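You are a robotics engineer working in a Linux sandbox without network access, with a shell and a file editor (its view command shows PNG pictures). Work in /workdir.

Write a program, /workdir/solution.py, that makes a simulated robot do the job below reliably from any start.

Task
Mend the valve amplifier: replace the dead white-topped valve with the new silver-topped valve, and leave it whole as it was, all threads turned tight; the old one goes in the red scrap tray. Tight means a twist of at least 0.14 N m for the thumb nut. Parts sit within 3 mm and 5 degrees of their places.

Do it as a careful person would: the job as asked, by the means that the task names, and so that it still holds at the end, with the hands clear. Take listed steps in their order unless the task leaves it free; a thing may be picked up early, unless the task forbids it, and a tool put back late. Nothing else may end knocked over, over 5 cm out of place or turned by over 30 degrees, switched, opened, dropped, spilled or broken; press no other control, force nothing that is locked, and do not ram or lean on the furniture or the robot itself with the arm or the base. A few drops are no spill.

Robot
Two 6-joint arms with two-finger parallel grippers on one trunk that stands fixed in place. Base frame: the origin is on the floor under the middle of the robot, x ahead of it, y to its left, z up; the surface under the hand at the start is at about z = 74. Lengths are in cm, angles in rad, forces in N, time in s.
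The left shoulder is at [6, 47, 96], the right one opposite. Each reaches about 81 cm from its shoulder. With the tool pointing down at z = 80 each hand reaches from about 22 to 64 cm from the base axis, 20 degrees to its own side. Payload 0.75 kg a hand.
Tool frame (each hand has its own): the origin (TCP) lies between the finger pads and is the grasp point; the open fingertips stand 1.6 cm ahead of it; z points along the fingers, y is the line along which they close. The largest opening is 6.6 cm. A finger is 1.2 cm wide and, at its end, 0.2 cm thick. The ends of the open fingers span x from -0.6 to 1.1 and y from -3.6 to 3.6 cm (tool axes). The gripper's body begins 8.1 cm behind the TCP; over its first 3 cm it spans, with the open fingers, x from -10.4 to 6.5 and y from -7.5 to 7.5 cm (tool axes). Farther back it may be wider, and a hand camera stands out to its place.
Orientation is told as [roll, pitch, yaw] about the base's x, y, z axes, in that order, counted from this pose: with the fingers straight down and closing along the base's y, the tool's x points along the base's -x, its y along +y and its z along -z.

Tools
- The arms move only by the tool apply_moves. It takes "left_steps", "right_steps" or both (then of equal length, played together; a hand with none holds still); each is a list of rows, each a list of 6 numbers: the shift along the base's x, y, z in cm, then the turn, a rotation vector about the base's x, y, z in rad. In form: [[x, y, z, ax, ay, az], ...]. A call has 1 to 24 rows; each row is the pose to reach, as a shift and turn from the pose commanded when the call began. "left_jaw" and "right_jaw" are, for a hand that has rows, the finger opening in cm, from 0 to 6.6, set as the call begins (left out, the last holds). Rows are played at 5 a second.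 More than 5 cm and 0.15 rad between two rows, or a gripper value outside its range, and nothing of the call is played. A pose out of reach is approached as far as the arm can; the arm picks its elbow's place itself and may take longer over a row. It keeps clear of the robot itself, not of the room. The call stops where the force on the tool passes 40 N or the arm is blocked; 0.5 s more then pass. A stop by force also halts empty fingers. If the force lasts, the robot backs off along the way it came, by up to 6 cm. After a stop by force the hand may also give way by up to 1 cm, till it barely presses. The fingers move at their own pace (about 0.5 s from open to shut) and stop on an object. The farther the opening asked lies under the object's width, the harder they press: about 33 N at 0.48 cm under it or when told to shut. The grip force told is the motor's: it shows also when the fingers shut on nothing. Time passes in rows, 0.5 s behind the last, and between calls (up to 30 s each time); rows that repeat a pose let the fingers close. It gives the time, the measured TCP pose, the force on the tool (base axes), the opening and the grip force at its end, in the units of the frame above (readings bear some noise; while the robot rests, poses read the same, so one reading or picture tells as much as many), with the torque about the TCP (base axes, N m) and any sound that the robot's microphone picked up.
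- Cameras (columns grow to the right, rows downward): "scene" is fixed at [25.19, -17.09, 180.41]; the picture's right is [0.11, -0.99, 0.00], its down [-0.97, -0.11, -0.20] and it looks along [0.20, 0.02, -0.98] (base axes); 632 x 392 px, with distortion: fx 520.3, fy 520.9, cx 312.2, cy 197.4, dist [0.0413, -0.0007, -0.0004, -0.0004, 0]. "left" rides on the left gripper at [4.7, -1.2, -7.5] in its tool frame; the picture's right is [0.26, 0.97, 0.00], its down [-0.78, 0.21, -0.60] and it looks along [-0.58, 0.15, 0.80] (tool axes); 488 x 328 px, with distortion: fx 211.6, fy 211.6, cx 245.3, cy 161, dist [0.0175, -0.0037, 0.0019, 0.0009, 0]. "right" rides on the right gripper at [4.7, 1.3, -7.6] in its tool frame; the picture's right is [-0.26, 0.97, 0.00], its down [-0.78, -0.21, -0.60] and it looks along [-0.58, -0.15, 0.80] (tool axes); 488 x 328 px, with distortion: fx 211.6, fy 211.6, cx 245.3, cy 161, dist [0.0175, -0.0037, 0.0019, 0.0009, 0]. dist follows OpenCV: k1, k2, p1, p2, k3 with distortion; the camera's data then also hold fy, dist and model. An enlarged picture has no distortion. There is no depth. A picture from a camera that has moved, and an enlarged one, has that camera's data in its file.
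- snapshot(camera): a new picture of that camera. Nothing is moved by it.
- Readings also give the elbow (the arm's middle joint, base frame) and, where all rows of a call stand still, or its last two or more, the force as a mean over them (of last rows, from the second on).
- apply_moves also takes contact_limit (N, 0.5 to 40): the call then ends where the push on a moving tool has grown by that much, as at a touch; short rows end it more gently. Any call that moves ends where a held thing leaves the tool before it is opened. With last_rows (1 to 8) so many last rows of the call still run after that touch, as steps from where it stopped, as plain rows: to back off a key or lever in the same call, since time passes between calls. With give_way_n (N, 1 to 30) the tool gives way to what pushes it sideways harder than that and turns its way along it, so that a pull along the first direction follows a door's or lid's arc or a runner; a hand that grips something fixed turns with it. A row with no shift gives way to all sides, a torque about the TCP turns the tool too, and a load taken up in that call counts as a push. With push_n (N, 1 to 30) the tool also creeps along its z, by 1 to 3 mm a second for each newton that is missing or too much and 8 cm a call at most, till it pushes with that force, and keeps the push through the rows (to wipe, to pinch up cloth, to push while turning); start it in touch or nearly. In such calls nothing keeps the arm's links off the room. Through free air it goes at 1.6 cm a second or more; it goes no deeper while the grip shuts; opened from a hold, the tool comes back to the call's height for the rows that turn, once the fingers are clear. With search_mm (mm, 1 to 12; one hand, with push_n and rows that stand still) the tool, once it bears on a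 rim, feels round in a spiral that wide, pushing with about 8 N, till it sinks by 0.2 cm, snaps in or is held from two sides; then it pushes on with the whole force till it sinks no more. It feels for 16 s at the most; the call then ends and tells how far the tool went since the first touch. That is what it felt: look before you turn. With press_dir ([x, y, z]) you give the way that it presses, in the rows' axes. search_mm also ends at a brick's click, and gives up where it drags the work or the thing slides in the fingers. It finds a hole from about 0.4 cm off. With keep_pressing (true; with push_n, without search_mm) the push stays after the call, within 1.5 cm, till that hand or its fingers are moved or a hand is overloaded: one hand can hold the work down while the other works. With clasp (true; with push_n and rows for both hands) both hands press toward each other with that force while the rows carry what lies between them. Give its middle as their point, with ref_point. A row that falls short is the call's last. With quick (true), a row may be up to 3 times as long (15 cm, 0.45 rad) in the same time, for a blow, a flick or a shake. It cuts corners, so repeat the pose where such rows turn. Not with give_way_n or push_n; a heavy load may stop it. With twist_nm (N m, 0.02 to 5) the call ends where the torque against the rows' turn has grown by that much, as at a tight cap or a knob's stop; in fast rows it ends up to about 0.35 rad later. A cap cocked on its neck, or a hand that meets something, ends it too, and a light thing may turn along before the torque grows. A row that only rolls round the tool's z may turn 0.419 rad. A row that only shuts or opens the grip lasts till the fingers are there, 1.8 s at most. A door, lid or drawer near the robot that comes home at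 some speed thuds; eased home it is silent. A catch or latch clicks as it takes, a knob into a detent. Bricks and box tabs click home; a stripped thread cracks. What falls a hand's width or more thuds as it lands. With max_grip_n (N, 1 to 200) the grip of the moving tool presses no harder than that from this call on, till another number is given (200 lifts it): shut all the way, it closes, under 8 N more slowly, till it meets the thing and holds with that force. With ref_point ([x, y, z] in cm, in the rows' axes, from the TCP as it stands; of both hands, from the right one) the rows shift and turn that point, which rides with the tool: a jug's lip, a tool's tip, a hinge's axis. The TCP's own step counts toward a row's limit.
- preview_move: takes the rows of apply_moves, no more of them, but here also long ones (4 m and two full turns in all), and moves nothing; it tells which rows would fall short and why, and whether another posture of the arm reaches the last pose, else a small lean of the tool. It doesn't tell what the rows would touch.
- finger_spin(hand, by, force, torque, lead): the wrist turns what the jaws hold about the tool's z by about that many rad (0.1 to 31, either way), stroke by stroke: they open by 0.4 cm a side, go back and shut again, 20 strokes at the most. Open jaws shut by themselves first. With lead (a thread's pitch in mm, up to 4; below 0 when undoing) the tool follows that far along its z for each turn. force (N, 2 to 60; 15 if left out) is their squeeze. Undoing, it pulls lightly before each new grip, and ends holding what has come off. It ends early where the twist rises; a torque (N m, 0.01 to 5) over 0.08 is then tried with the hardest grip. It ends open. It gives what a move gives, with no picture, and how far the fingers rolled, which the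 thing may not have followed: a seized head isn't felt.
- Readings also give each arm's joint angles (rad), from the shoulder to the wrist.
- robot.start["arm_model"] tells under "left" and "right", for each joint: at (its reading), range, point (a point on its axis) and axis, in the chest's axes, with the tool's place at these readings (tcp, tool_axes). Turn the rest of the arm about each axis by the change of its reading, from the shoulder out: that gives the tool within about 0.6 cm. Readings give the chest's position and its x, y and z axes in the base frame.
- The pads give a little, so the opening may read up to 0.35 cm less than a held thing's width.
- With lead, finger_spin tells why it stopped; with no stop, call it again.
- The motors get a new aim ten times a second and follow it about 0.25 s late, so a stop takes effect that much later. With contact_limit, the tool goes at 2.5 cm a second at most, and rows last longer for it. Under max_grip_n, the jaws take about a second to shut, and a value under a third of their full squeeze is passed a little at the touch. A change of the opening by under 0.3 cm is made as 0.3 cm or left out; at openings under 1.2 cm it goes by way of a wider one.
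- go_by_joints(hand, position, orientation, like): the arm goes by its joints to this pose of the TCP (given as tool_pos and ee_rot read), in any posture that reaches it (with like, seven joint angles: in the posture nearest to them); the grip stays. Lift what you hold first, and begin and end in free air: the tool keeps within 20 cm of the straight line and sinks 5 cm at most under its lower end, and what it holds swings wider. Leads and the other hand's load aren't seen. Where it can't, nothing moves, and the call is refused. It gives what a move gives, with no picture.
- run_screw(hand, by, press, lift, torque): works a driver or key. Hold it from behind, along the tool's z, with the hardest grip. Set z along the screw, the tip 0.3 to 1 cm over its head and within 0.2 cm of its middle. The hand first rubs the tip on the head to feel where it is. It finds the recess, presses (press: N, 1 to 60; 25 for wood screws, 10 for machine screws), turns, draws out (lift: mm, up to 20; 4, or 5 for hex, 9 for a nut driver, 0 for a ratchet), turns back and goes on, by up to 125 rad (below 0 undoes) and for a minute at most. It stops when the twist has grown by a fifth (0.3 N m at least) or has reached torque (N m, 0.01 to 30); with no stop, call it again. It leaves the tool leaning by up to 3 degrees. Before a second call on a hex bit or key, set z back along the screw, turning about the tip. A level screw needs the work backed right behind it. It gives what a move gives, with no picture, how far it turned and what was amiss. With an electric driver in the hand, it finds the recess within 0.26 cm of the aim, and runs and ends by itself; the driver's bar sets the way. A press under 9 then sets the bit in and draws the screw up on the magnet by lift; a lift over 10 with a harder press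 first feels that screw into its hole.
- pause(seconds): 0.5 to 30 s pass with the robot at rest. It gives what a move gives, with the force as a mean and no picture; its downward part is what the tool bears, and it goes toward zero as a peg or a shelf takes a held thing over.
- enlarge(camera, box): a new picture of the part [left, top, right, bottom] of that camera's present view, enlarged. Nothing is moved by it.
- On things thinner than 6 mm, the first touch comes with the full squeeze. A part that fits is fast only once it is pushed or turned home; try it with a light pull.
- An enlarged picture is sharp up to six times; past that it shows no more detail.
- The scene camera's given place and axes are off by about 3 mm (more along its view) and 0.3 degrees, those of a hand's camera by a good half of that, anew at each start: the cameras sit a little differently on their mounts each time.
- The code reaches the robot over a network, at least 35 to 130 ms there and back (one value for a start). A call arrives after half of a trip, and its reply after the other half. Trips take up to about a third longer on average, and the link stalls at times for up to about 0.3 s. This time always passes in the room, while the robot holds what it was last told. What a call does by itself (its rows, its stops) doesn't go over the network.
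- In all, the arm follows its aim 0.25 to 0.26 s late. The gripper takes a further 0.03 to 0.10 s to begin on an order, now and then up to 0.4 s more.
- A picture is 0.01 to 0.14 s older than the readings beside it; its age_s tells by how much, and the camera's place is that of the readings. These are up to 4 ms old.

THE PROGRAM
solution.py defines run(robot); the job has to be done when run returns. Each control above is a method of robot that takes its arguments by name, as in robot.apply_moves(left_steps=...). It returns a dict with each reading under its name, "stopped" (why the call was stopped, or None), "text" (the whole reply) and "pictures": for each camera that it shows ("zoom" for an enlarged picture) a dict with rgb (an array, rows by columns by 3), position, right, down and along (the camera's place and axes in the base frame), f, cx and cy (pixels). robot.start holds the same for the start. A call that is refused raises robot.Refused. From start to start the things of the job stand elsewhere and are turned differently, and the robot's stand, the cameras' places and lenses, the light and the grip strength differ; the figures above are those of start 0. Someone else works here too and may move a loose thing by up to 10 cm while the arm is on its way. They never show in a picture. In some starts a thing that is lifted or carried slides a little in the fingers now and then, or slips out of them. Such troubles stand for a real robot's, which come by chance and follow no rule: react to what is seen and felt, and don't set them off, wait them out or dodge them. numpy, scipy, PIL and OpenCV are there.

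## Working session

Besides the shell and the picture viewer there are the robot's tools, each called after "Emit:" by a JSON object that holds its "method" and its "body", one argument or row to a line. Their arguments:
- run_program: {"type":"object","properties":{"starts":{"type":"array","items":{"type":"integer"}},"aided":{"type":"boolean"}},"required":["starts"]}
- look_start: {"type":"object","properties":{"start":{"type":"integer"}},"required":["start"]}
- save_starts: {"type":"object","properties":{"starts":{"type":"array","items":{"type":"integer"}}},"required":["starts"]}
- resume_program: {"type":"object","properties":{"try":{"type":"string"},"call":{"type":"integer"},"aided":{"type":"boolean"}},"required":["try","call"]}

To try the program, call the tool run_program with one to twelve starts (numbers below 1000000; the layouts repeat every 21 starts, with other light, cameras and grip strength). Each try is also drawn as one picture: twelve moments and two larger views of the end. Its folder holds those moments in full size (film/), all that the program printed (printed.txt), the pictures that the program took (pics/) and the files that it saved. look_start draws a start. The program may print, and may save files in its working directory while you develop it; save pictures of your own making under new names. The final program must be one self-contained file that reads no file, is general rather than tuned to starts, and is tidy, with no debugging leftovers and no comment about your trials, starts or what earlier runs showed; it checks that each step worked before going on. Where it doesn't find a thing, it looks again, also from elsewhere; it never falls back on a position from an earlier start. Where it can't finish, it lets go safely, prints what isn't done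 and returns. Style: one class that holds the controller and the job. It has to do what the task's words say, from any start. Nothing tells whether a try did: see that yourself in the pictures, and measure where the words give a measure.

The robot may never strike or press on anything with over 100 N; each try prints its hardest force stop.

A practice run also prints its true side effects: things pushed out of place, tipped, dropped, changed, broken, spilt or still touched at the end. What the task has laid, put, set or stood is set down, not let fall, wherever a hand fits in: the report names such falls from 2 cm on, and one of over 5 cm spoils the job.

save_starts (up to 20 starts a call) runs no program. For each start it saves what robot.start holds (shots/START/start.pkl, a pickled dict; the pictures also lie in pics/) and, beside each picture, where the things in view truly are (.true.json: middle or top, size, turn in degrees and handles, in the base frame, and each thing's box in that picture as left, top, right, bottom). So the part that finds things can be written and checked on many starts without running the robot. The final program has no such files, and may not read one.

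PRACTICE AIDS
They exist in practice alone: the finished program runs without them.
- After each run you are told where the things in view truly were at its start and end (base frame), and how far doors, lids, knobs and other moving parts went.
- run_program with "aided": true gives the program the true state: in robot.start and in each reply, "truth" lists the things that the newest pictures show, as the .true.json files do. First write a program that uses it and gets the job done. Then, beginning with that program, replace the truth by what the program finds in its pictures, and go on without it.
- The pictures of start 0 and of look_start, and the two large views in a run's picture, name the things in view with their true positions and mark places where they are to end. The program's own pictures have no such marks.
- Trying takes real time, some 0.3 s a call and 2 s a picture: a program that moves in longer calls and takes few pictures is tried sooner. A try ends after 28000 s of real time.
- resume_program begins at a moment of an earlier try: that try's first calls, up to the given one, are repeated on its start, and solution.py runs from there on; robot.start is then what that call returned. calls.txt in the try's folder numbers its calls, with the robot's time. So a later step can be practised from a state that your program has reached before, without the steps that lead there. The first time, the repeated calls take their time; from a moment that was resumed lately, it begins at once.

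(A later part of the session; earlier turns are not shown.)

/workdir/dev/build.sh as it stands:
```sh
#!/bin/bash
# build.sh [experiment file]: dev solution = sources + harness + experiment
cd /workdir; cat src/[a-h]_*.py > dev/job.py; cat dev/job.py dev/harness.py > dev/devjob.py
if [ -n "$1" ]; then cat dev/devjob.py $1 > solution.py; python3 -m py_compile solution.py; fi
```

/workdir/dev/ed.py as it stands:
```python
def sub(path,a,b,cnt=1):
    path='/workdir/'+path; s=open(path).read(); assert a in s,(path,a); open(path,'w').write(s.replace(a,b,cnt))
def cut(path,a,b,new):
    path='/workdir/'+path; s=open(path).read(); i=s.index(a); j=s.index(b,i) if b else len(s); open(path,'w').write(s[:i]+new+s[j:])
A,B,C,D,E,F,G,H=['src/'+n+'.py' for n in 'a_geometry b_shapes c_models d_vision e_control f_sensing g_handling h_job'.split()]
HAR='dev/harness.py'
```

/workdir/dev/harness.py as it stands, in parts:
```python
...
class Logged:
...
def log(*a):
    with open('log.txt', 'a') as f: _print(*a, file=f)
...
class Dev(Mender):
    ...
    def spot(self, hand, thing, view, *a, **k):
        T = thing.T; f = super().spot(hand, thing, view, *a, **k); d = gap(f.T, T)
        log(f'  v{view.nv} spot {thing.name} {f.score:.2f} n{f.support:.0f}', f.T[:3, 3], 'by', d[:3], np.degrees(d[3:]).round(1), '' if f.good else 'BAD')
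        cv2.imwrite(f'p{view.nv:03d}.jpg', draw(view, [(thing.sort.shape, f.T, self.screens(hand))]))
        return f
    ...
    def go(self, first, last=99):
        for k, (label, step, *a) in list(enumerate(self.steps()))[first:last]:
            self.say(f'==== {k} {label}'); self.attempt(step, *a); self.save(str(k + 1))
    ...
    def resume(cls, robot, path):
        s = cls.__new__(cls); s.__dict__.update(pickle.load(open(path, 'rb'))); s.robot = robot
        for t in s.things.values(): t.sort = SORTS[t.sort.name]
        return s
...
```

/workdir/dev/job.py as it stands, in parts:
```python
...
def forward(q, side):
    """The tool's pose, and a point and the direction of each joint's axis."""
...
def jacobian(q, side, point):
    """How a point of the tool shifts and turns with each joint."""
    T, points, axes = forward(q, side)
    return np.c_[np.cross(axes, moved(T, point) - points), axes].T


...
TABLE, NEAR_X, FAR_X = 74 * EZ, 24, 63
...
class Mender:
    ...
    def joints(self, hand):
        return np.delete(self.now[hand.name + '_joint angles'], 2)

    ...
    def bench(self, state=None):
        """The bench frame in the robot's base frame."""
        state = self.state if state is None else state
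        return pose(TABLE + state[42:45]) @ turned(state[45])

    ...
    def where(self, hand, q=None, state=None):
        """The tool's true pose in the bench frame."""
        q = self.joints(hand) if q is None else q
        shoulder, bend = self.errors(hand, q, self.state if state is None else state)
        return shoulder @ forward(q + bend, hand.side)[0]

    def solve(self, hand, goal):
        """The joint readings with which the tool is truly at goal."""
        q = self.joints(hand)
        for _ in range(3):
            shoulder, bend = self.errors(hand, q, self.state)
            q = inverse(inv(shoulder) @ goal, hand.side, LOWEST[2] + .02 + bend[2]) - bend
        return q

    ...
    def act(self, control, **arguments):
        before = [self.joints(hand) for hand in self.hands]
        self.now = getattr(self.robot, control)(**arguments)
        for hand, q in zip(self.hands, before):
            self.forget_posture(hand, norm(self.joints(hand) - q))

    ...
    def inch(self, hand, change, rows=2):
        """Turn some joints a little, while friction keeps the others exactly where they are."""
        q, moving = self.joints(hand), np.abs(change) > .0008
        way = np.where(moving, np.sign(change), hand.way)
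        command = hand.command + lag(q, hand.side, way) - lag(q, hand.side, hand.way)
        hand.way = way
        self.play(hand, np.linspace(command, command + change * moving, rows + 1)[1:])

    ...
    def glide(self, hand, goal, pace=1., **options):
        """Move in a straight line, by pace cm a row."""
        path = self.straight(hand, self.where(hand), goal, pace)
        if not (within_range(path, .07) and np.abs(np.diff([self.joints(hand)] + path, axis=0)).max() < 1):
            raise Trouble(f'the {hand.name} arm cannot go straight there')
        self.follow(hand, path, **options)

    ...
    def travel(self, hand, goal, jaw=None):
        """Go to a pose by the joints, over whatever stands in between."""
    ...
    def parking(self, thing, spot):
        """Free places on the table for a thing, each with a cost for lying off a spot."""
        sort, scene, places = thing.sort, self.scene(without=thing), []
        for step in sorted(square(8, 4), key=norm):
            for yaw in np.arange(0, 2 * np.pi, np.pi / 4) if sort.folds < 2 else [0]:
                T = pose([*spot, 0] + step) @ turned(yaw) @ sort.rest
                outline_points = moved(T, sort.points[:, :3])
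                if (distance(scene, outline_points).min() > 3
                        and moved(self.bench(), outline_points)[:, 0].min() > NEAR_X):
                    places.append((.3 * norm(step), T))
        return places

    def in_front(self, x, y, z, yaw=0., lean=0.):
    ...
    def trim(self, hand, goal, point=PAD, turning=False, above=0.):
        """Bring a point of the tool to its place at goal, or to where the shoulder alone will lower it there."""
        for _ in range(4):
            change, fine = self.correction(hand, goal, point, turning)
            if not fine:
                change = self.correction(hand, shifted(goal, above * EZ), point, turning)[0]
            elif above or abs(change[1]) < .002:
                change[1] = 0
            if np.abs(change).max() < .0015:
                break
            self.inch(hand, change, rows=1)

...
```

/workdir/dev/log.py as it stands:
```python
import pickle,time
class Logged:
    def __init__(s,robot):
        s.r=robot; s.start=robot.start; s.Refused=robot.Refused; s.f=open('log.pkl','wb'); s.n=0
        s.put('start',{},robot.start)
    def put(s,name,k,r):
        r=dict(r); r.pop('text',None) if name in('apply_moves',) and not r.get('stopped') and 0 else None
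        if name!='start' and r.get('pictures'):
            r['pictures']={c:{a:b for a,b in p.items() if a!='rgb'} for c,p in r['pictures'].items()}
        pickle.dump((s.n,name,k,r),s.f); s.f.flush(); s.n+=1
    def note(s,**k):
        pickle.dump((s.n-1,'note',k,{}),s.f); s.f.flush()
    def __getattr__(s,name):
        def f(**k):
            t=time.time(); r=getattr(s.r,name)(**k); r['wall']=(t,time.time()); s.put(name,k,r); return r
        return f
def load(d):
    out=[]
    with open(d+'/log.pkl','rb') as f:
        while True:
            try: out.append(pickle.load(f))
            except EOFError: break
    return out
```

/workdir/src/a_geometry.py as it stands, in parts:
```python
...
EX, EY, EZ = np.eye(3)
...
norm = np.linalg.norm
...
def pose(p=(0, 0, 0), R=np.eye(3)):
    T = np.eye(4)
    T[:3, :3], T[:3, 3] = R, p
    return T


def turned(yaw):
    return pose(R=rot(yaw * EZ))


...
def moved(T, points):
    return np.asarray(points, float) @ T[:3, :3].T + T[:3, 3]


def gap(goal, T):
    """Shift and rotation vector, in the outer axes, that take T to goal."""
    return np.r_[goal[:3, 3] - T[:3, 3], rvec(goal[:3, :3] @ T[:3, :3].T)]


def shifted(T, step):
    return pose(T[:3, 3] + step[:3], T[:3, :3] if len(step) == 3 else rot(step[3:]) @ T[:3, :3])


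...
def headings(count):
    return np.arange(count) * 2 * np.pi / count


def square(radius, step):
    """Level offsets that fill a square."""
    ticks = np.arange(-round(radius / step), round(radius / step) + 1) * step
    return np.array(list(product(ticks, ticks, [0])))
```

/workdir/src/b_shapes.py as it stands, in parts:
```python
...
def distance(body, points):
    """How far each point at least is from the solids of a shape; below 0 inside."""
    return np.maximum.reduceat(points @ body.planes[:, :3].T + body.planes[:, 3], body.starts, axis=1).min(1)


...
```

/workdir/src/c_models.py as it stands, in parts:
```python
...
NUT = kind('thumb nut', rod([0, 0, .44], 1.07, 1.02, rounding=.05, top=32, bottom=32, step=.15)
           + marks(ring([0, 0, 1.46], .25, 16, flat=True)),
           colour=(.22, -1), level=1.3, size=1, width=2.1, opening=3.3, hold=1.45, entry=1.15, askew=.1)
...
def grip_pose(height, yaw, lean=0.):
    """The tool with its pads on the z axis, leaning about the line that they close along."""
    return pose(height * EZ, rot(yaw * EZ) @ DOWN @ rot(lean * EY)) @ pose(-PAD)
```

View /tmp/m.png

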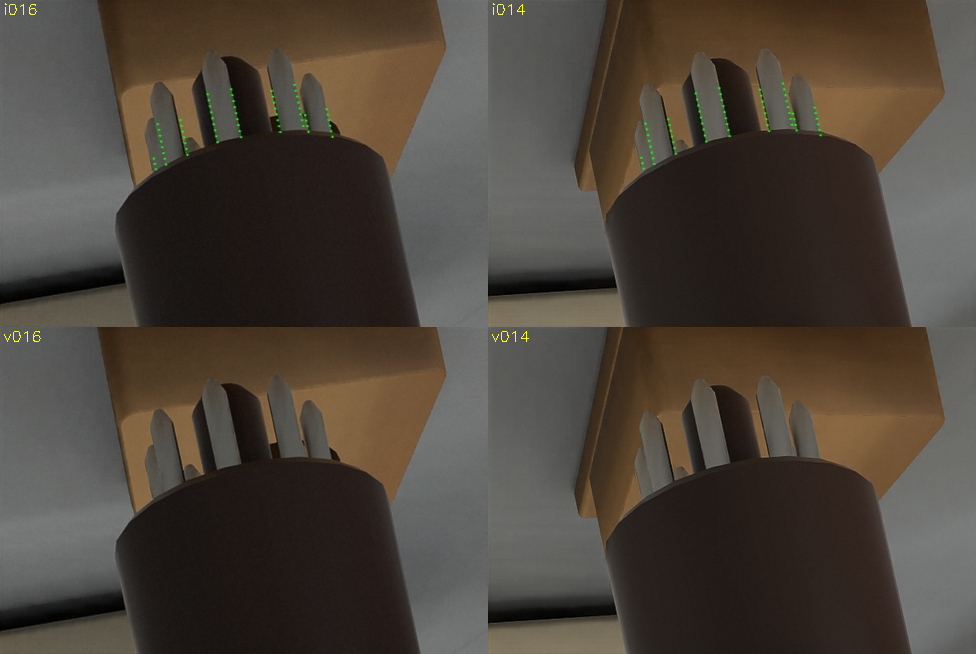

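```bash
cd /workdir; sed -n 55,85p runs/018_start16/calls.txt | cut -c1-260; python3 - <<'E'
import sys; sys.path.insert(0,'dev')
from log import load
import numpy as np
for n,name,k,r in load('/workdir/runs/018_start16'):
    if name=='apply_moves' and 60<=n<=68:
        print(n,len(k['right_steps']),k.get('right_jaw'),r['time'],r['right_joint angles'],r['right_torque'],r['right_grip_width'],r['right_gripper_force'])
        if n==64: print(np.round(k['right_steps'],3)); print(r['text'])
E
```

```text
55 70.0 s apply_moves
56 70.8 s apply_moves
57 70.9 s enlarge
58 71.0 s enlarge
59 72.7 s apply_moves
60 74.0 s apply_moves
61 78.4 s apply_moves
62 83.2 s apply_moves
63 87.6 s apply_moves
64 92.4 s apply_moves
65 93.2 s apply_moves
66 97.6 s apply_moves
67 102.0 s apply_moves
68 106.5 s apply_moves
69 110.8 s apply_moves
70 115.2 s apply_moves
71 119.4 s apply_moves
72 120.2 s apply_moves
73 124.7 s apply_moves
74 129.1 s apply_moves
75 133.4 s apply_moves
76 134.4 s apply_moves
77 135.8 s apply_moves
78 135.9 s enlarge
79 137.8 s apply_moves
80 143.1 s apply_moves
81 147.6 s apply_moves
82 148.6 s apply_moves
83 150.0 s apply_moves
84 150.1 s enlarge
85 151.6 s apply_moves
60 4 None 74.0 [0.717, 0.656, 0.0, 1.141, -0.01, 1.333, 2.869] [-0.25, 0.15, 0.0] 3.33 0.0
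61 18 0 78.4 [0.719, 0.658, 0.0, 1.14, -0.012, 1.335, -2.873] [-0.23, 0.32, -0.07] 2.08 32.4
62 18 3.3 83.2 [0.726, 0.661, 0.0, 1.14, -0.01, 1.33, 2.873] [-0.21, 0.15, 0.04] 3.28 0.1
63 18 0 87.6 [0.719, 0.661, 0.0, 1.14, -0.012, 1.332, -2.873] [-0.19, 0.25, -0.05] 2.06 33.1
64 18 3.3 92.4 [0.724, 0.661, 0.0, 1.14, -0.009, 1.33, 2.873] [-0.09, 0.22, 0.01] 3.26 0.0
[[ 0.000e+00  0.000e+00  0.000e+00  0.000e+00  0.000e+00  0.000e+00]
 [ 0.000e+00  0.000e+00  0.000e+00  0.000e+00  0.000e+00  0.000e+00]
 [ 0.000e+00  0.000e+00  0.000e+00  0.000e+00  0.000e+00  0.000e+00]
 [ 0.000e+00  0.000e+00 -0.000e+00  9.000e-03  3.000e-03 -3.840e-01]
 [ 0.000e+00  0.000e+00 -0.000e+00  1.700e-02  5.000e-03 -7.680e-01]
 [ 0.000e+00  0.000e+00 -0.000e+00  2.600e-02  8.000e-03 -1.152e+00]
 [ 0.000e+00  0.000e+00 -0.000e+00  3.500e-02  1.000e-02 -1.536e+00]
 [ 0.000e+00  0.000e+00 -0.000e+00  4.400e-02  1.300e-02 -1.919e+00]
 [ 0.000e+00  0.000e+00 -0.000e+00  5.200e-02  1.500e-02 -2.303e+00]
 [ 0.000e+00  0.000e+00 -0.000e+00  6.100e-02  1.800e-02 -2.687e+00]
 [ 0.000e+00  0.000e+00 -0.000e+00  7.000e-02  2.000e-02 -3.071e+00]
 [ 0.000e+00  0.000e+00 -0.000e+00 -6.400e-02 -1.900e-02  2.826e+00]
 [ 0.000e+00  0.000e+00 -0.000e+00 -5.500e-02 -1.600e-02  2.443e+00]
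 [ 0.000e+00  0.000e+00 -0.000e+00 -4.700e-02 -1.400e-02  2.059e+00]
 [ 0.000e+00  0.000e+00 -0.000e+00 -3.800e-02 -1.100e-02  1.675e+00]
 [ 0.000e+00  0.000e+00 -0.000e+00 -2.900e-02 -9.000e-03  1.291e+00]
 [ 0.000e+00  0.000e+00 -0.000e+00 -2.100e-02 -6.000e-03  9.070e-01]
 [ 0.000e+00  0.000e+00  0.000e+00 -1.200e-02 -3.000e-03  5.230e-01]]
time: 92.4
left_tool_pos: [26.99, 39.1, 104.77]
left_ee_rot: [-0.054, -0.035, -0.291]
left_contact_force: [0.1, 0.1, -1.0]
left_torque: [0.01, 0.0, 0.01]
left_grip_width: 6.59
left_gripper_force: 0.0
left_joint angles: [0.312, -0.469, 0.0, 2.066, 0.052, 1.511, 0.017]
left_elbow: [-1.88, 49.49, 125.38]
right_tool_pos: [45.42, -12.33, 89.19]
right_ee_rot: [0.011, 0.005, -2.147]
right_contact_force: [2.9, 4.2, 4.5]
right_torque: [-0.09, 0.22, 0.01]
right_grip_width: 3.26
right_gripper_force: 0.0
right_joint angles: [0.724, 0.661, 0.0, 1.14, -0.009, 1.33, 2.873]
right_elbow: [23.29, -31.69, 115.99]
right joints allow a turn about the tool's z of: [0.175, -5.934]
chest position: [-0.01, 0.01, 96.0]
chest axes: [[1.0, 0.0, 0.0001], [0.0, 1.0, 0.0], [-0.0001, 0.0, 1.0]]
65 1 None 93.2 [0.724, 0.653, 0.0, 1.141, -0.01, 1.33, 2.88] [0.23, -0.16, -0.01] 3.26 0.0
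66 18 0 97.6 [0.719, 0.648, 0.0, 1.147, -0.01, 1.325, -2.868] [0.14, -0.11, -0.01] 2.08 33.3
67 18 3.3 102.0 [0.721, 0.646, 0.0, 1.145, -0.012, 1.328, 2.876] [0.04, -0.11, 0.04] 3.28 0.0
68 18 0 106.5 [0.719, 0.642, 0.0, 1.148, -0.012, 1.326, -2.869] [-0.13, 0.29, -0.04] 2.1 33.5
```

```bash
cd /workdir; cat > /tmp/exp.py <<'E'

def run(robot):
    s = Dev.resume(Logged(robot), '/workdir/runs/018_start16/state_2.pkl'); s.go(2, 14)
E
dev/build.sh /tmp/exp.py
```

```text
(no output)
```

Emit:
{"method": "resume_program", "body": {
  "try": "018_start16",
  "call": 53,
  "aided": true
}}

```text
start 16: the program crashed; ended at 167 s after 45 calls; force stops 0; side effects: none; picture: runs/019_start16/film.png
truly, at the start (base frame, cm): valve cage middle [45.7, -5.0, 82.6], turned -90.0 degrees; silver-topped valve middle [45.7, -2.6, 81.1], turned -90.0 degrees; silver-topped valve middle [37.1, -33.7, 75.5], turned -41.0 degrees; thumb nut middle [45.7, 2.8, 88.2], turned -90.0 degrees; thumb nut middle [45.7, -12.8, 88.2], turned -90.0 degrees; dead white-topped valve middle [45.7, -7.4, 81.1], turned -90.0 degrees; amp scrap top [46.0, 18.2, 74.4], turned -90.0 degrees; amplifier chassis middle [48.0, -5.0, 81.3], turned -90.0 degrees; red scrap tray middle [46.0, 18.2, 75.4], turned -90.0 degrees
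truly, at the end (base frame, cm): valve cage middle [45.7, -5.0, 82.6], turned -90.0 degrees; silver-topped valve middle [45.5, -27.1, 79.1], turned -62.0 degrees; thumb nut middle [45.7, 2.8, 88.2], turned -90.0 degrees; thumb nut middle [33.5, -26.1, 74.7], turned -136.0 degrees; dead white-topped valve middle [45.7, -7.4, 81.1], turned -90.0 degrees; amp scrap top [46.0, 18.2, 74.4], turned -90.0 degrees; amplifier chassis middle [47.9, -5.0, 81.3], turned -90.0 degrees; amplifier leaflet middle [73.5, -18.2, 87.3], turned -100.0 degrees; pickup cover middle [51.5, 51.5, 74.9], turned -90.0 degrees; red scrap tray middle [46.0, 18.2, 75.4], turned -90.0 degrees; cream coil middle [47.5, 64.0, 74.6], turned -86.0 degrees
Traceback (most recent call last):
  File "solution.py", line 1404, in run
    s = Dev.resume(Logged(robot), '/workdir/runs/018_start16/state_2.pkl'); s.go(2, 14)
                                                                            ~~~~^^^^^^^
  File "solution.py", line 1390, in go
    self.say(f'==== {k} {label}'); self.attempt(step, *a); self.save(str(k + 1))
                                   ~~~~~~~~~~~~^^^^^^^^^^
  File "solution.py", line 1274, in attempt
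    return step(*arguments)
  File "solution.py", line 1201, in undo
    hand = self.use(self.plan(nut, self.grips(NUT), self.parking(nut, spot), self.hands).hand)
                    ^^^^^^^^^^^^^^^^^^^^^^^^^^^^^^^^^^^^^^^^^^^^^^^^^^^^^^^^^^^^^^^^^^^^^^^^^
AttributeError: 'types.SimpleNamespace' object has no attribute 'hand'
```

```bash
cd /workdir; cat runs/019_start16/log.txt; ls runs/019_start16
```

```text
[58s c53] ==== 2 undo the right nut
[58s c53] plan right nut 0.58 0.1s right [ 0.72  0.66  1.14 -0.02  1.33 -0.06] -> [-12. -21.   0.] [ 0.66  0.42  2.13 -0.02  0.58 -0.12]
  v22 locate r 0.80 n336 far 0.8 [-0.12 -0.01 -0.18] [-0.2 -0.  -0.1] 
  v23 spot right nut 0.59 n72 [ 0.02 -7.79 13.59] by [0.02 0.01 0.09] [ 0.1  0.2 -0. ] 
  trim [ 0.05 -0.05  0.02] -> [-0.19 -0.02 -0.33] [ 0.1  0.6 -0.2] 4 calls
[137s c80] grasp right nut 2.1 [ 0.8  0.8 -0.4]
  v24 locate r 0.90 n204 far 0.3 [ 0.08 -0.07  0.05] [-0.1  0.1 -0.2] 
  v24 inspect right nut 0.71 n43 [-0.04 -0.01 -0.  ] [ 0.   0.4 -0. ] 
[138s c82] height right nut seen 0.27 joints [-0.04  0.09  0.22] force [ 5.5  4.6 -4.6]
[151s c86] grasp right nut 2.06 [1.4 1.8 2.1]
  v25 locate r 0.90 n203 far 0.3 [ 0.06 -0.06  0.05] [-0.1  0.1 -0.3] 
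  v25 inspect right nut 0.68 n47 [-0.06 -0.02 -0.03] [-0.1 -0.  -0. ] 
[153s c88] height right nut seen 1.44 joints [0.13 0.24 1.37] force [11.5 10.2 -0.5]
[154s c89] plan right nut 0.56 0.0s right  -> [-12. -21.   0.] [ 0.66  0.43  2.13 -0.02  0.55 -0.12]
  v26 locate r 0.83 n22 far 0.8 [-0.03  0.02 -0.04] [-0.   0.2 -0.6] BAD
  v26 inspect right nut 0.66 n45 [-0.05 -0.01  0.09] [-0.  -0.3 -0. ] 
[164s c94] release right nut off [-0.07 -0.03 -0.06] force [-1.2 -0.7 13.5]
  v27 locate r 0.82 n56 far 0.6 [-0.09 -0.03 -0.04] [-0.   0.3 -0.4] 
  v28 spot right nut 0.64 n71 [-12.14 -21.02  -0.01] by [-0.14 -0.02 -0.01] [ 0.1 -0.1  0. ] 
[167s c98] CHECKPOINT 3
[167s c98] ==== 3 undo the left nut
[167s c98] plan left nut inf 1.2s
calls.txt
d022.jpg
d023.jpg
d024.jpg
d025.jpg
d026.jpg
d027.jpg
d028.jpg
film
film.png
i024.jpg
i025.jpg
i026.jpg
log.pkl
log.txt
p023.jpg
p028.jpg
pics
printed.txt
solution.py
state_3.pkl
v022.png
v023.png
v024.png
v025.png
v026.png
v027.png
v028.png
```

```bash
cd /workdir; cat dev/log.py; python3 - <<'E'
import sys; sys.path.insert(0,'dev')
from log import load
from job import *
np.set_printoptions(precision=4, suppress=True, linewidth=200)
for n,name,k,r in load('/workdir/runs/019_start16'):
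    if name=='apply_moves' and n<=14:
        print(n,len(k['right_steps']),np.array(k['right_steps'][-1]),np.array(r['right_joint angles']),r['right_tool_pos'],r['right_contact_force'])
E
```

```text
import pickle,time
class Logged:
    def __init__(s,robot):
        s.r=robot; s.start=robot.start; s.Refused=robot.Refused; s.f=open('log.pkl','wb'); s.n=0
        s.put('start',{},robot.start)
    def put(s,name,k,r):
        r=dict(r); r.pop('text',None) if name in('apply_moves',) and not r.get('stopped') and 0 else None
        if name!='start' and r.get('pictures'):
            r['pictures']={c:{a:b for a,b in p.items() if a!='rgb'} for c,p in r['pictures'].items()}
        pickle.dump((s.n,name,k,r),s.f); s.f.flush(); s.n+=1
    def note(s,**k):
        pickle.dump((s.n-1,'note',k,{}),s.f); s.f.flush()
    def __getattr__(s,name):
        def f(**k):
            t=time.time(); r=getattr(s.r,name)(**k); r['wall']=(t,time.time()); s.put(name,k,r); return r
        return f
def load(d):
    out=[]
    with open(d+'/log.pkl','rb') as f:
        while True:
            try: out.append(pickle.load(f))
            except EOFError: break
    return out
1 24 [-0.496   6.0178  5.0077 -1.0136  0.9296 -1.4709] [0.401 0.581 0.    1.276 0.429 1.529 0.133] [44.98, -21.41, 91.63] [-9.0, -4.7, 0.5]
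2 24 [ 0.555   8.9649  2.376  -0.5232  0.1869 -2.3084] [ 0.723  0.63   0.     1.038 -0.017  1.459  2.88 ] [45.68, -12.44, 93.86] [-10.6, -9.0, -3.6]
3 1 [-0.2005 -0.1763 -1.0287 -0.0079  0.009   0.0005] [ 0.723  0.632  0.     1.059 -0.023  1.438  2.882] [45.67, -12.55, 93.08] [2.2, 1.1, 3.2]
6 1 [ 0.2643 -0.1371 -0.8238  0.0086  0.009   0.0003] [ 0.717  0.639  0.     1.07  -0.01   1.419  2.875] [45.78, -12.55, 92.43] [1.2, 0.7, 3.7]
7 4 [ 0.0686 -0.0643 -2.7931 -0.0038 -0.003   0.002 ] [ 0.717  0.658  0.     1.129 -0.014  1.342  2.873] [45.82, -12.62, 89.65] [0.4, 1.5, 3.8]
8 1 [-0.111   0.1271 -0.0019  0.0064  0.0056 -0.0018] [ 0.717  0.663  0.     1.131 -0.012  1.339  2.873] [45.76, -12.58, 89.36] [0.8, 0.7, 1.7]
9 1 [-0.0061  0.0366  2.106   0.0216 -0.0224 -0.0004] [ 0.717  0.651  0.     1.133 -0.005  1.344  2.873] [45.62, -12.55, 89.96] [7.6, 5.8, -3.3]
10 1 [ 0.1999 -0.095  -2.0701 -0.0243  0.0123  0.0021] [ 0.717  0.656  0.     1.136 -0.016  1.328  2.875] [45.88, -12.56, 89.55] [-2.1, -2.1, 1.8]
11 1 [-0.3561 -0.0326 -0.0082 -0.0016  0.0178 -0.0024] [ 0.717  0.661  0.     1.136 -0.005  1.34   2.875] [45.56, -12.59, 89.29] [-1.9, -2.5, 0.1]
12 18 [ 0.      0.      0.      0.0072  0.0029 -0.5317] [ 0.719  0.663  0.     1.131 -0.009  1.347 -2.878] [45.55, -12.62, 89.33] [-3.8, -2.7, -0.8]
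13 18 [ 0.      0.      0.     -0.0071 -0.0028  0.5231] [ 0.717  0.665  0.     1.131 -0.005  1.349  2.871] [45.5, -12.64, 89.29] [1.4, 0.8, 2.9]
14 18 [ 0.      0.      0.      0.0071  0.0028 -0.5231] [ 0.719  0.665  0.     1.131 -0.009  1.349 -2.869] [45.53, -12.63, 89.29] [-1.4, 0.6, 4.2]
```

```bash
cd /workdir; cat > /tmp/exp.py <<'E'

def run(robot):
    s = Dev.resume(Logged(robot), '/workdir/runs/018_start16/state_2.pkl'); h = s.right
    np.set_printoptions(precision=3)
    nut = s.things['right nut']; T = nut.T @ grip_pose(NUT.hold + 3.2, 0.7)
    def watch(label, n=3):
        for k in range(n):
            if k: s.act('pause', seconds=.5)
            log(label, k, (s.joints(h) - s.solve(h, T)) * 1000, 'cmd', (h.command - s.solve(h, T)) * 1000, gap(s.where(h), T)[:3], s.now['time'])
    s.travel(h, shifted(T, 4 * EZ), jaw=3.3)
    for pace in (.8, .3):
        s.glide(h, shifted(T, 3 * EZ)); s.glide(h, T, pace); watch(f'pace {pace}', 4)
        s.act('pause', seconds=4); watch('later', 1)
        s.inch(h, np.array([0, 0, 0, .005, 0, 0]), 1); watch('q4+5', 2)
        s.inch(h, np.array([0, 0, 0, -.005, 0, 0]), 1); watch('q4-5', 2)
        s.inch(h, np.array([0, 0, 0, 0, .005, 0]), 1); watch('q5+5', 2)
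        s.inch(h, np.array([0, 0, 0, 0, -.005, 0]), 1); watch('q5-5', 2)
        s.inch(h, np.array([0, -.005, 0, 0, 0, 0]), 1); watch('q2-5', 3)
        s.inch(h, np.array([0, .005, 0, 0, 0, 0]), 1); watch('q2+5', 3)
        s.inch(h, np.array([0, -.005, 0, 0, 0, 0]), 6); watch('q2-5 slow', 3)
        s.inch(h, np.array([0, .005, 0, 0, 0, 0]), 6); watch('q2+5 slow', 3)
    r = robot.enlarge(camera='right', box=[0, 0, 488, 328]); log(list(r))
E
dev/build.sh /tmp/exp.py
```

```text
(no output)
```

Emit:
{"method": "resume_program", "body": {
  "try": "018_start16",
  "call": 53
}}

```text
start 16: the program ran to its end; ended at 128 s after 54 calls; force stops 0; side effects: none; picture: runs/020_start16/film.png
truly, at the start (base frame, cm): valve cage middle [45.7, -5.0, 82.6], turned -90.0 degrees; silver-topped valve middle [45.7, -2.6, 81.1], turned -90.0 degrees; silver-topped valve middle [37.1, -33.7, 75.5], turned -41.0 degrees; thumb nut middle [45.7, 2.8, 88.2], turned -90.0 degrees; thumb nut middle [45.7, -12.8, 88.2], turned -90.0 degrees; dead white-topped valve middle [45.7, -7.4, 81.1], turned -90.0 degrees; amp scrap top [46.0, 18.2, 74.4], turned -90.0 degrees; amplifier chassis middle [48.0, -5.0, 81.3], turned -90.0 degrees; red scrap tray middle [46.0, 18.2, 75.4], turned -90.0 degrees
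truly, at the end (base frame, cm): valve cage middle [45.7, -5.0, 82.6], turned -90.0 degrees; silver-topped valve middle [45.5, -27.1, 79.1], turned -62.0 degrees; thumb nut middle [45.7, 2.8, 88.2], turned -90.0 degrees; thumb nut middle [45.7, -12.8, 88.2], turned -90.0 degrees; amp scrap top [46.0, 18.2, 74.4], turned -90.0 degrees; amplifier chassis middle [48.0, -5.0, 81.3], turned -90.0 degrees; amplifier leaflet middle [73.5, -18.2, 87.3], turned -100.0 degrees; red scrap tray middle [46.0, 18.2, 75.4], turned -90.0 degrees; pickup cover middle [51.5, 51.5, 74.9], turned -90.0 degrees; cream coil middle [47.5, 64.0, 74.6], turned -86.0 degrees
```

```bash
cd /workdir; cat runs/020_start16/log.txt | sed 's/\.\([0-9]\)[0-9]*\( \|\]\)/.\1\2/;s/  */ /g' | python3 -c "
import sys,re
for l in sys.stdin:
    a=l.split('cmd')
    if len(a)==2:
        b=a[1].split(']',1)
        f=lambda s:re.sub(r'-?\d+\.\d*',lambda m:'%.1f'%float(m.group()),s)
        print(f(a[0]),'cmd',f(b[0])+']',b[1].strip())
    else: print(l)
"
```

```text
pace 0.8 0 [ 1.4 1.5 7.2 1.2 -5.6 -1.4]  cmd  [-2.5 -3.9 -3.0 2.5 -4.0 -3.0] [-0.113 0.028 -0.293] 65.3
pace 0.8 1 [-0.6 2.5 7.2 1.2 -7.6 -1.4]  cmd  [-2.5 -3.9 -3.0 2.5 -4.0 -3.0] [-0.016 -0.027 -0.346] 66.4
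pace 0.8 2 [-0.6 2.5 9.2 1.2 -7.6 -1.4]  cmd  [-2.5 -3.9 -3.0 2.5 -4.0 -3.0] [-0.053 -0.059 -0.405] 67.5
pace 0.8 3 [-0.6 2.5 9.2 1.2 -7.6 -1.4]  cmd  [-2.5 -3.9 -3.0 2.5 -4.0 -3.0] [-0.053 -0.059 -0.405] 68.5
later 0 [-0.6 2.5 11.2 1.2 -8.6 -1.4]  cmd  [-2.5 -3.9 -3.0 2.5 -4.0 -3.0] [-0.074 -0.077 -0.464] 73.1
q4+5 0 [-0.6 2.5 11.2 4.2 -8.6 -3.4]  cmd  [-2.5 -3.9 -3.0 7.5 -4.0 -3.0] [-0.114 -0.033 -0.464] 73.9
q4+5 1 [-0.6 2.5 11.2 4.2 -8.6 -3.4]  cmd  [-2.5 -3.9 -3.0 7.5 -4.0 -3.0] [-0.114 -0.033 -0.464] 75.0
q4-5 0 [-0.6 6.5 2.2 -0.8 1.4 -3.4]  cmd  [-2.5 -3.9 -3.0 -2.5 -4.0 -3.0] [-0.046 -0.105 -0.406] 75.9
q4-5 1 [-0.6 6.5 4.2 -0.8 -0.6 -3.4]  cmd  [-2.5 -3.9 -3.0 -2.5 -4.0 -3.0] [-0.052 -0.111 -0.465] 77.0
q5+5 0 [-0.6 6.5 4.2 -4.8 -0.6 -3.4]  cmd  [-2.5 -3.9 -3.0 -2.5 9.0 -3.0] [-0. -0.171 -0.465] 77.8
q5+5 1 [-0.6 6.5 4.2 -2.8 5.4 -3.4]  cmd  [-2.5 -3.9 -3.0 -2.5 9.0 -3.0] [-0.117 -0.22 -0.463] 78.9
q5-5 0 [-0.6 8.5 4.2 -2.8 -0.6 -3.4]  cmd  [-2.5 -3.9 -3.0 -2.5 -4.0 -3.0] [-0.032 -0.146 -0.569] 79.7
q5-5 1 [-0.6 8.5 4.2 -2.8 -1.6 -3.4]  cmd  [-2.5 -3.9 -3.0 -2.5 -4.0 -3.0] [-0.017 -0.133 -0.57 ] 80.8
q2-5 0 [-0.6 -2.5 4.2 -4.8 -1.6 -3.4]  cmd  [ -2.5 -43.1 -3.0 -2.5 -4.0 -3.0] [ 0.039 -0.136 0.005] 81.7
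q2-5 1 [-0.6 -4.5 4.2 -4.8 -1.6 -3.4]  cmd  [ -2.5 -43.1 -3.0 -2.5 -4.0 -3.0] [ 0.044 -0.132 0.11 ] 82.7
q2-5 2 [-0.6 -5.5 4.2 -4.8 -1.6 -3.4]  cmd  [ -2.5 -43.1 -3.0 -2.5 -4.0 -3.0] [ 0.047 -0.13 0.162] 83.8
q2+5 0 [-0.6 1.5 4.2 -2.8 -5.6 -3.4]  cmd  [-2.5 -3.9 -3.0 -2.5 -4.0 -3.0] [ 0.063 -0.063 -0.204] 84.6
q2+5 1 [-0.6 1.5 5.2 -2.8 -5.6 -3.4]  cmd  [-2.5 -3.9 -3.0 -2.5 -4.0 -3.0] [ 0.045 -0.078 -0.234] 85.7
q2+5 2 [-0.6 1.5 5.2 -2.8 -5.6 -3.4]  cmd  [-2.5 -3.9 -3.0 -2.5 -4.0 -3.0] [ 0.045 -0.078 -0.234] 86.7
q2-5 slow 0 [-0.6 -4.5 4.2 -2.8 -1.6 -3.4]  cmd  [ -2.5 -43.1 -3.0 -2.5 -4.0 -3.0] [ 0.018 -0.102 0.11 ] 88.5
q2-5 slow 1 [-0.6 -4.5 4.2 -2.8 -1.6 -3.4]  cmd  [ -2.5 -43.1 -3.0 -2.5 -4.0 -3.0] [ 0.018 -0.102 0.11 ] 89.6
q2-5 slow 2 [-0.6 -5.5 4.2 -2.8 -0.6 -3.4]  cmd  [ -2.5 -43.1 -3.0 -2.5 -4.0 -3.0] [ 0.006 -0.113 0.162] 90.7
q2+5 slow 0 [-0.6 2.5 4.2 -4.8 -1.6 -3.4]  cmd  [-2.5 -3.9 -3.0 -2.5 -4.0 -3.0] [ 0.026 -0.148 -0.256] 92.5
q2+5 slow 1 [-0.6 2.5 4.2 -4.8 -1.6 -3.4]  cmd  [-2.5 -3.9 -3.0 -2.5 -4.0 -3.0] [ 0.026 -0.148 -0.256] 93.5
q2+5 slow 2 [-0.6 2.5 4.2 -4.8 -1.6 -3.4]  cmd  [-2.5 -3.9 -3.0 -2.5 -4.0 -3.0] [ 0.026 -0.148 -0.256] 94.6
pace 0.3 0 [-0.6 1.5 -1.8 1.2 3.4 -5.4]  cmd  [-2.5 -3.9 -3.0 2.5 -4.0 -3.0] [-0.016 -0.026 -0.026] 98.6
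pace 0.3 1 [-0.6 2.5 -1.8 1.2 3.4 -5.4]  cmd  [-2.5 -3.9 -3.0 2.5 -4.0 -3.0] [-0.019 -0.029 -0.078] 99.7
pace 0.3 2 [-0.6 4.5 0.2 1.2 3.4 -5.4]  cmd  [-2.5 -3.9 -3.0 2.5 -4.0 -3.0] [-0.06 -0.065 -0.242] 100.7
pace 0.3 3 [-0.6 4.5 0.2 1.2 1.4 -5.4]  cmd  [-2.5 -3.9 -3.0 2.5 -4.0 -3.0] [-0.03 -0.039 -0.242] 101.8
later 0 [-2.6 6.5 0.2 1.2 1.4 -5.4]  cmd  [-2.5 -3.9 -3.0 2.5 -4.0 -3.0] [ 0.033 -0.122 -0.346] 106.4
q4+5 0 [-2.6 6.5 0.2 4.2 1.4 -5.4]  cmd  [-2.5 -3.9 -3.0 7.5 -4.0 -3.0] [-0.006 -0.077 -0.346] 107.2
q4+5 1 [-2.6 6.5 0.2 4.2 1.4 -5.4]  cmd  [-2.5 -3.9 -3.0 7.5 -4.0 -3.0] [-0.006 -0.077 -0.346] 108.3
q4-5 0 [-2.6 6.5 7.2 2.2 -5.6 -5.4]  cmd  [-2.5 -3.9 -3.0 -2.5 -4.0 -3.0] [-0.002 -0.127 -0.554] 109.1
q4-5 1 [-2.6 6.5 7.2 2.2 -5.6 -5.4]  cmd  [-2.5 -3.9 -3.0 -2.5 -4.0 -3.0] [-0.002 -0.127 -0.554] 110.1
q5+5 0 [-2.6 6.5 7.2 -4.8 6.4 -5.4]  cmd  [-2.5 -3.9 -3.0 -2.5 9.0 -3.0] [-0.092 -0.389 -0.551] 110.9
q5+5 1 [-2.6 6.5 7.2 -4.8 6.4 -5.4]  cmd  [-2.5 -3.9 -3.0 -2.5 9.0 -3.0] [-0.092 -0.389 -0.551] 112.0
q5-5 0 [-2.6 6.5 7.2 -4.8 3.4 -5.4]  cmd  [-2.5 -3.9 -3.0 -2.5 -4.0 -3.0] [-0.047 -0.35 -0.552] 112.8
q5-5 1 [-2.6 6.5 5.2 -4.8 1.4 -5.4]  cmd  [-2.5 -3.9 -3.0 -2.5 -4.0 -3.0] [ 0.02 -0.292 -0.494] 113.8
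q2-5 0 [-2.6 -7.5 9.2 -2.8 -5.6 -5.4]  cmd  [ -2.5 -43.0 -3.0 -2.5 -4.0 -3.0] [ 0.064 -0.2 0.118] 114.6
q2-5 1 [-2.6 -7.5 9.2 -2.8 -5.6 -5.4]  cmd  [ -2.5 -43.0 -3.0 -2.5 -4.0 -3.0] [ 0.064 -0.2 0.118] 115.7
q2-5 2 [-2.6 -7.5 7.2 -2.8 -5.6 -5.4]  cmd  [ -2.5 -43.0 -3.0 -2.5 -4.0 -3.0] [ 0.1 -0.169 0.177] 116.8
q2+5 0 [-2.6 -5.5 9.2 -2.8 -7.6 -5.4]  cmd  [-2.5 -3.9 -3.0 -2.5 -4.0 -3.0] [ 0.089 -0.178 0.013] 117.5
q2+5 1 [-2.6 -4.5 12.2 -2.8 -8.6 -5.4]  cmd  [-2.5 -3.9 -3.0 -2.5 -4.0 -3.0] [ 0.047 -0.215 -0.128] 118.6
q2+5 2 [-2.6 -4.5 12.2 -2.8 -8.6 -5.4]  cmd  [-2.5 -3.9 -3.0 -2.5 -4.0 -3.0] [ 0.047 -0.215 -0.128] 119.7
q2-5 slow 0 [-2.6 -5.5 11.2 -4.8 -5.6 -5.4]  cmd  [ -2.5 -43.0 -3.0 -2.5 -4.0 -3.0] [ 0.049 -0.266 -0.046] 121.5
q2-5 slow 1 [-2.6 -5.5 11.2 -4.8 -5.6 -5.4]  cmd  [ -2.5 -43.0 -3.0 -2.5 -4.0 -3.0] [ 0.049 -0.266 -0.046] 122.5
q2-5 slow 2 [-2.6 -7.5 9.2 -4.8 -5.6 -5.4]  cmd  [ -2.5 -43.0 -3.0 -2.5 -4.0 -3.0] [ 0.09 -0.23 0.118] 123.6
q2+5 slow 0 [-2.6 2.5 5.2 -2.8 -3.6 -5.4]  cmd  [-2.5 -3.9 -3.0 -2.5 -4.0 -3.0] [ 0.081 -0.186 -0.286] 125.4
q2+5 slow 1 [-2.6 2.5 5.2 -2.8 -3.6 -5.4]  cmd  [-2.5 -3.9 -3.0 -2.5 -4.0 -3.0] [ 0.081 -0.186 -0.286] 126.5
q2+5 slow 2 [-2.6 2.5 5.2 -2.8 -3.6 -5.4]  cmd  [-2.5 -3.9 -3.0 -2.5 -4.0 -3.0] [ 0.081 -0.186 -0.286] 127.5
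['stopped', 'text', '1.0 times; it has an f, cx and cy of its own', 'pictures']
```

```bash
cd /workdir; python3 - <<'E'
import sys; sys.path.insert(0,'dev')
from log import load
from job import *
np.set_printoptions(precision=2, suppress=True, linewidth=200)
q0=None
for n,name,k,r in load('/workdir/runs/020_start16'):
    if name in('apply_moves','pause') and n>=4:
        q=np.delete(r['right_joint angles'],2)
        if q0 is None: q0=q
        J=jacobian(q,1,np.zeros(3)); tau=J[:3].T@np.array(r['right_contact_force'])/100+J[3:].T@np.array(r['right_torque'])
        T=forward(q,1)[0]
        print(n,name[:5],r['time'],((q-q0)*1000).round(0),tau,np.array(r['right_tool_pos'])-T[:3,3]-[6,-47,96],r['right_ee_rot'])
E
```

```text
4 pause 66.4 [0. 0. 0. 0. 0. 0.] [-0.09 -1.51 -1.5  -0.08 -0.43  0.03] [-0.02  0.02  0.01] [-0.017, -0.01, 0.703]
5 pause 67.5 [0. 0. 2. 0. 0. 0.] [ 0.15 -1.52 -1.38 -0.02 -0.3   0.02] [-0.    0.03  0.05] [-0.017, -0.008, 0.703]
6 pause 68.5 [0. 0. 2. 0. 0. 0.] [ 0.06 -1.36 -1.18 -0.05 -0.22 -0.01] [-0.01  0.02  0.03] [-0.017, -0.008, 0.703]
7 pause 73.1 [ 0.  0.  4.  0. -1.  0.] [ 0.24 -0.81 -0.65  0.03 -0.06 -0.01] [-0.01  0.02  0.04] [-0.017, -0.007, 0.703]
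8 apply 73.9 [ 0.  0.  4.  3. -1. -2.] [ 0.16 -0.68  0.37 -0.02  0.7  -0.02] [-0.01  0.03  0.03] [-0.014, -0.007, 0.703]
9 pause 75.0 [ 0.  0.  4.  3. -1. -2.] [-0.47 -0.48  0.45 -0.27  0.66 -0.02] [-0.01  0.03  0.02] [-0.014, -0.007, 0.703]
10 apply 75.9 [ 0.  4. -5. -2.  9. -2.] [ 0.23 -0.01  1.3   0.16  1.23 -0.  ] [-0.04  0.02 -0.  ] [-0.019, -0.001, 0.703]
11 pause 77.0 [ 0.  4. -3. -2.  7. -2.] [ 0.21  0.07  0.68  0.16  0.72 -0.  ] [-0.    0.03  0.05] [-0.019, -0.003, 0.703]
12 apply 77.8 [ 0.  4. -3. -6.  7. -2.] [-0.01 -0.96 -1.19  0.01 -0.76 -0.  ] [ 0.01  0.02 -0.01] [-0.023, -0.002, 0.703]
13 pause 78.9 [ 0.  4. -3. -4. 13. -2.] [ 0.06  0.02  0.55 -0.05  0.34  0.02] [-0.01  0.01 -0.03] [-0.021, 0.003, 0.703]
14 apply 79.7 [ 0.  6. -3. -4.  7. -2.] [-0.31 -0.08  0.5  -0.11  0.65  0.  ] [0.03 0.01 0.07] [-0.021, -0.002, 0.704]
15 pause 80.8 [ 0.  6. -3. -4.  6. -2.] [ 0.11 -0.39  0.48  0.04  0.81  0.01] [0.02 0.01 0.06] [-0.021, -0.002, 0.704]
16 apply 81.7 [ 0. -5. -3. -6.  6. -2.] [ 0.19  1.8  -0.63  0.01 -1.44 -0.01] [ 0.02 -0.02  0.01] [-0.023, -0.013, 0.703]
17 pause 82.7 [ 0. -7. -3. -6.  6. -2.] [ 0.54  1.26 -1.14  0.18 -1.55  0.02] [0.01 0.02 0.01] [-0.023, -0.016, 0.703]
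18 pause 83.8 [ 0. -8. -3. -6.  6. -2.] [ 0.2   1.14 -1.54  0.05 -1.87 -0.03] [ 0.02  0.02 -0.  ] [-0.023, -0.016, 0.703]
19 apply 84.6 [ 0. -1. -3. -4.  2. -2.] [ 0.05 -1.13 -0.27  0.    0.45  0.01] [ 0.   -0.01  0.06] [-0.019, -0.013, 0.703]
20 pause 85.7 [ 0. -1. -2. -4.  2. -2.] [-0.15 -0.95  0.13 -0.07  0.7   0.01] [0.01 0.   0.05] [-0.019, -0.012, 0.703]
21 pause 86.7 [ 0. -1. -2. -4.  2. -2.] [ 0.09 -0.93  0.13  0.01  0.67 -0.01] [0.01 0.04 0.03] [-0.019, -0.012, 0.703]
22 apply 88.5 [ 0. -7. -3. -4.  6. -2.] [ 0.13  2.27  0.73  0.15 -0.64  0.03] [ 0.01 -0.03 -0.04] [-0.021, -0.014, 0.704]
23 pause 89.6 [ 0. -7. -3. -4.  6. -2.] [ 0.43  2.16  0.46  0.22 -0.84  0.03] [ 0.02 -0.03  0.01] [-0.021, -0.014, 0.704]
24 pause 90.7 [ 0. -8. -3. -4.  7. -2.] [ 0.49  1.95  0.51  0.26 -0.67  0.02] [ 0.08  0.01 -0.  ] [-0.021, -0.016, 0.704]
25 apply 92.5 [ 0.  0. -3. -6.  6. -2.] [-0.07 -0.84  0.17 -0.11  0.71  0.  ] [0.04 0.   0.05] [-0.023, -0.009, 0.703]
26 pause 93.5 [ 0.  0. -3. -6.  6. -2.] [-0.   -0.76  0.37 -0.13  0.86 -0.02] [0.04 0.   0.03] [-0.023, -0.009, 0.703]
27 pause 94.6 [ 0.  0. -3. -6.  6. -2.] [ 0.3  -0.91  0.06  0.05  0.64 -0.02] [0.04 0.   0.01] [-0.023, -0.009, 0.703]
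28 apply 96.0 [  0. -15. -85.  -2. 100.   3.] [-0.13  2.34  0.6   0.04 -0.82 -0.  ] [ 0.04 -0.04  0.04] [-0.019, -0.012, 0.696]
29 apply 98.6 [ 0. -1. -9.  0. 11. -4.] [ 0.13 -2.05 -1.37 -0.03 -0.04 -0.  ] [ 0.04 -0.04 -0.  ] [-0.018, -0.009, 0.705]
30 pause 99.7 [ 0.  0. -9.  0. 11. -4.] [-0.51 -1.54 -0.88 -0.22  0.15  0.05] [ 0.04 -0.05  0.02] [-0.018, -0.009, 0.705]
31 pause 100.7 [ 0.  2. -7.  0. 11. -4.] [-0.24 -0.62  0.45 -0.14  0.81  0.01] [ 0.07 -0.02  0.05] [-0.018, -0.007, 0.705]
32 pause 101.8 [ 0.  2. -7.  0.  9. -4.] [-0.08 -0.56  0.79 -0.12  1.1  -0.02] [ 0.04 -0.05  0.02] [-0.018, -0.007, 0.705]
33 pause 106.4 [-2.  4. -7.  0.  9. -4.] [-0.02 -0.17  0.85 -0.05  0.95  0.02] [0.   0.04 0.06] [-0.017, -0.005, 0.705]
34 apply 107.2 [-2.  4. -7.  3.  9. -4.] [ 0.42 -1.49 -1.2   0.06 -0.16 -0.  ] [0.01 0.04 0.04] [-0.014, -0.005, 0.705]
35 pause 108.3 [-2.  4. -7.  3.  9. -4.] [ 0.45 -1.36 -1.17  0.06 -0.21 -0.03] [0.01 0.04 0.02] [-0.014, -0.005, 0.705]
36 apply 109.1 [-2.  4.  0.  1.  2. -4.] [ 0.   -1.71 -2.2   0.06 -0.95  0.04] [-0.    0.05  0.04] [-0.016, -0.005, 0.705]
37 pause 110.1 [-2.  4.  0.  1.  2. -4.] [-0.54 -1.35 -1.83 -0.13 -0.79 -0.  ] [-0.01  0.04  0.02] [-0.016, -0.005, 0.705]
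38 apply 110.9 [-2.  4.  0. -6. 14. -4.] [-0.02  0.92  1.8   0.1   0.99  0.04] [-0.    0.04  0.02] [-0.023, 0.007, 0.705]
39 pause 112.0 [-2.  4.  0. -6. 14. -4.] [0.05 0.31 1.53 0.12 1.05 0.03] [-0.01  0.03  0.01] [-0.023, 0.007, 0.705]
40 apply 112.8 [-2.  4.  0. -6. 11. -4.] [0.23 1.34 3.36 0.08 2.33 0.01] [0.   0.05 0.  ] [-0.022, 0.004, 0.705]
41 pause 113.8 [-2.  4. -2. -6.  9. -4.] [-0.09  0.56  2.74  0.01  2.2  -0.  ] [-0.06  0.01 -0.04] [-0.022, 0.004, 0.705]
42 apply 114.6 [ -2. -10.   2.  -4.   2.  -4.] [-0.06  1.17 -1.12 -0.12 -1.73 -0.01] [-0.01  0.02  0.01] [-0.021, -0.017, 0.705]
43 pause 115.7 [ -2. -10.   2.  -4.   2.  -4.] [ 0.05  1.16 -1.33 -0.04 -1.9  -0.01] [0.   0.02 0.05] [-0.021, -0.017, 0.705]
44 pause 116.8 [ -2. -10.   0.  -4.   2.  -4.] [ 0.45  1.59 -1.03  0.1  -1.85 -0.01] [-0.02  0.01  0.01] [-0.021, -0.019, 0.705]
45 apply 117.5 [-2. -8.  2. -4.  0. -4.] [ 0.47 -1.39 -1.05  0.07 -0.06  0.  ] [-0.03  0.02 -0.  ] [-0.021, -0.016, 0.705]
46 pause 118.6 [-2. -7.  5. -4. -1. -4.] [ 0.45 -1.78 -1.27  0.08 -0.07 -0.02] [-0.    0.05  0.05] [-0.021, -0.016, 0.705]
47 pause 119.7 [-2. -7.  5. -4. -1. -4.] [ 0.27 -1.48 -0.77  0.02  0.21 -0.01] [-0.01  0.04  0.02] [-0.021, -0.014, 0.705]
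48 apply 121.5 [-2. -8.  4. -6.  2. -4.] [-0.02  2.39  0.46  0.01 -1.   -0.02] [0.01 0.04 0.02] [-0.021, -0.014, 0.705]
49 pause 122.5 [-2. -8.  4. -6.  2. -4.] [ 0.11  2.19  0.57  0.06 -0.74 -0.03] [0.02 0.05 0.07] [-0.021, -0.014, 0.705]
50 pause 123.6 [ -2. -10.   2.  -6.   2.  -4.] [ 0.44  2.33  0.93  0.23 -0.5  -0.  ] [-0.03  0.03 -0.03] [-0.023, -0.016, 0.705]
51 apply 125.4 [-2.  0. -2. -4.  4. -4.] [-0.04 -1.56 -0.86 -0.1   0.2  -0.03] [-0.02  0.06  0.06] [-0.021, -0.01, 0.705]
52 pause 126.5 [-2.  0. -2. -4.  4. -4.] [ 0.2  -1.38 -0.96 -0.02 -0.01 -0.01] [-0.02  0.05  0.04] [-0.021, -0.009, 0.705]
53 pause 127.5 [-2.  0. -2. -4.  4. -4.] [ 0.44 -1.26 -0.64  0.09  0.23 -0.04] [-0.03  0.05  0.01] [-0.021, -0.009, 0.705]
```

```bash
cd /workdir; python3 - <<'E'
import sys; sys.path.insert(0,'dev')
from ed import *
sub(G,"elif above or abs(change[1]) < .002:","elif above or abs(change[1]) < .006:")
sub(G,"if np.abs(change).max() < .0015:","if np.abs(change).max() < .003:")
sub(E,'''        """Free places on the table for a thing, each with a cost for lying off a spot."""''','''        """Free places on the table for a thing, each with a cost for lying off a spot or its mirror image."""''')
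sub(E,'''        for step in sorted(square(8, 4), key=norm):
            for yaw in np.arange(0, 2 * np.pi, np.pi / 4) if sort.folds < 2 else [0]:
                T = pose([*spot, 0] + step) @ turned(yaw) @ sort.rest
                outline_points = moved(T, sort.points[:, :3])
                if (distance(scene, outline_points).min() > 3
                        and moved(self.bench(), outline_points)[:, 0].min() > NEAR_X):
                    places.append((.3 * norm(step), T))
        return places
''','''        for step, side in product(sorted(square(8, 4), key=norm), (1, -1)):
            T = pose(([*spot, 0] + step) * [1, side, 1])
            points = moved(T, sort.points[:, :3])
            if distance(scene, points).min() > 3 and moved(self.bench(), points)[:, 0].min() > NEAR_X:
                places += [(.3 * norm(step) + (side < 0), T @ turned(yaw)) for yaw in headings(1 if sort.folds else 8)]
        return places
''')
E
cat > /tmp/exp.py <<'E'

def run(robot):
    s = Dev.resume(Logged(robot), '/workdir/runs/019_start16/state_3.pkl'); s.go(3, 14)
E
dev/build.sh /tmp/exp.py
```

```text
(no output)
```

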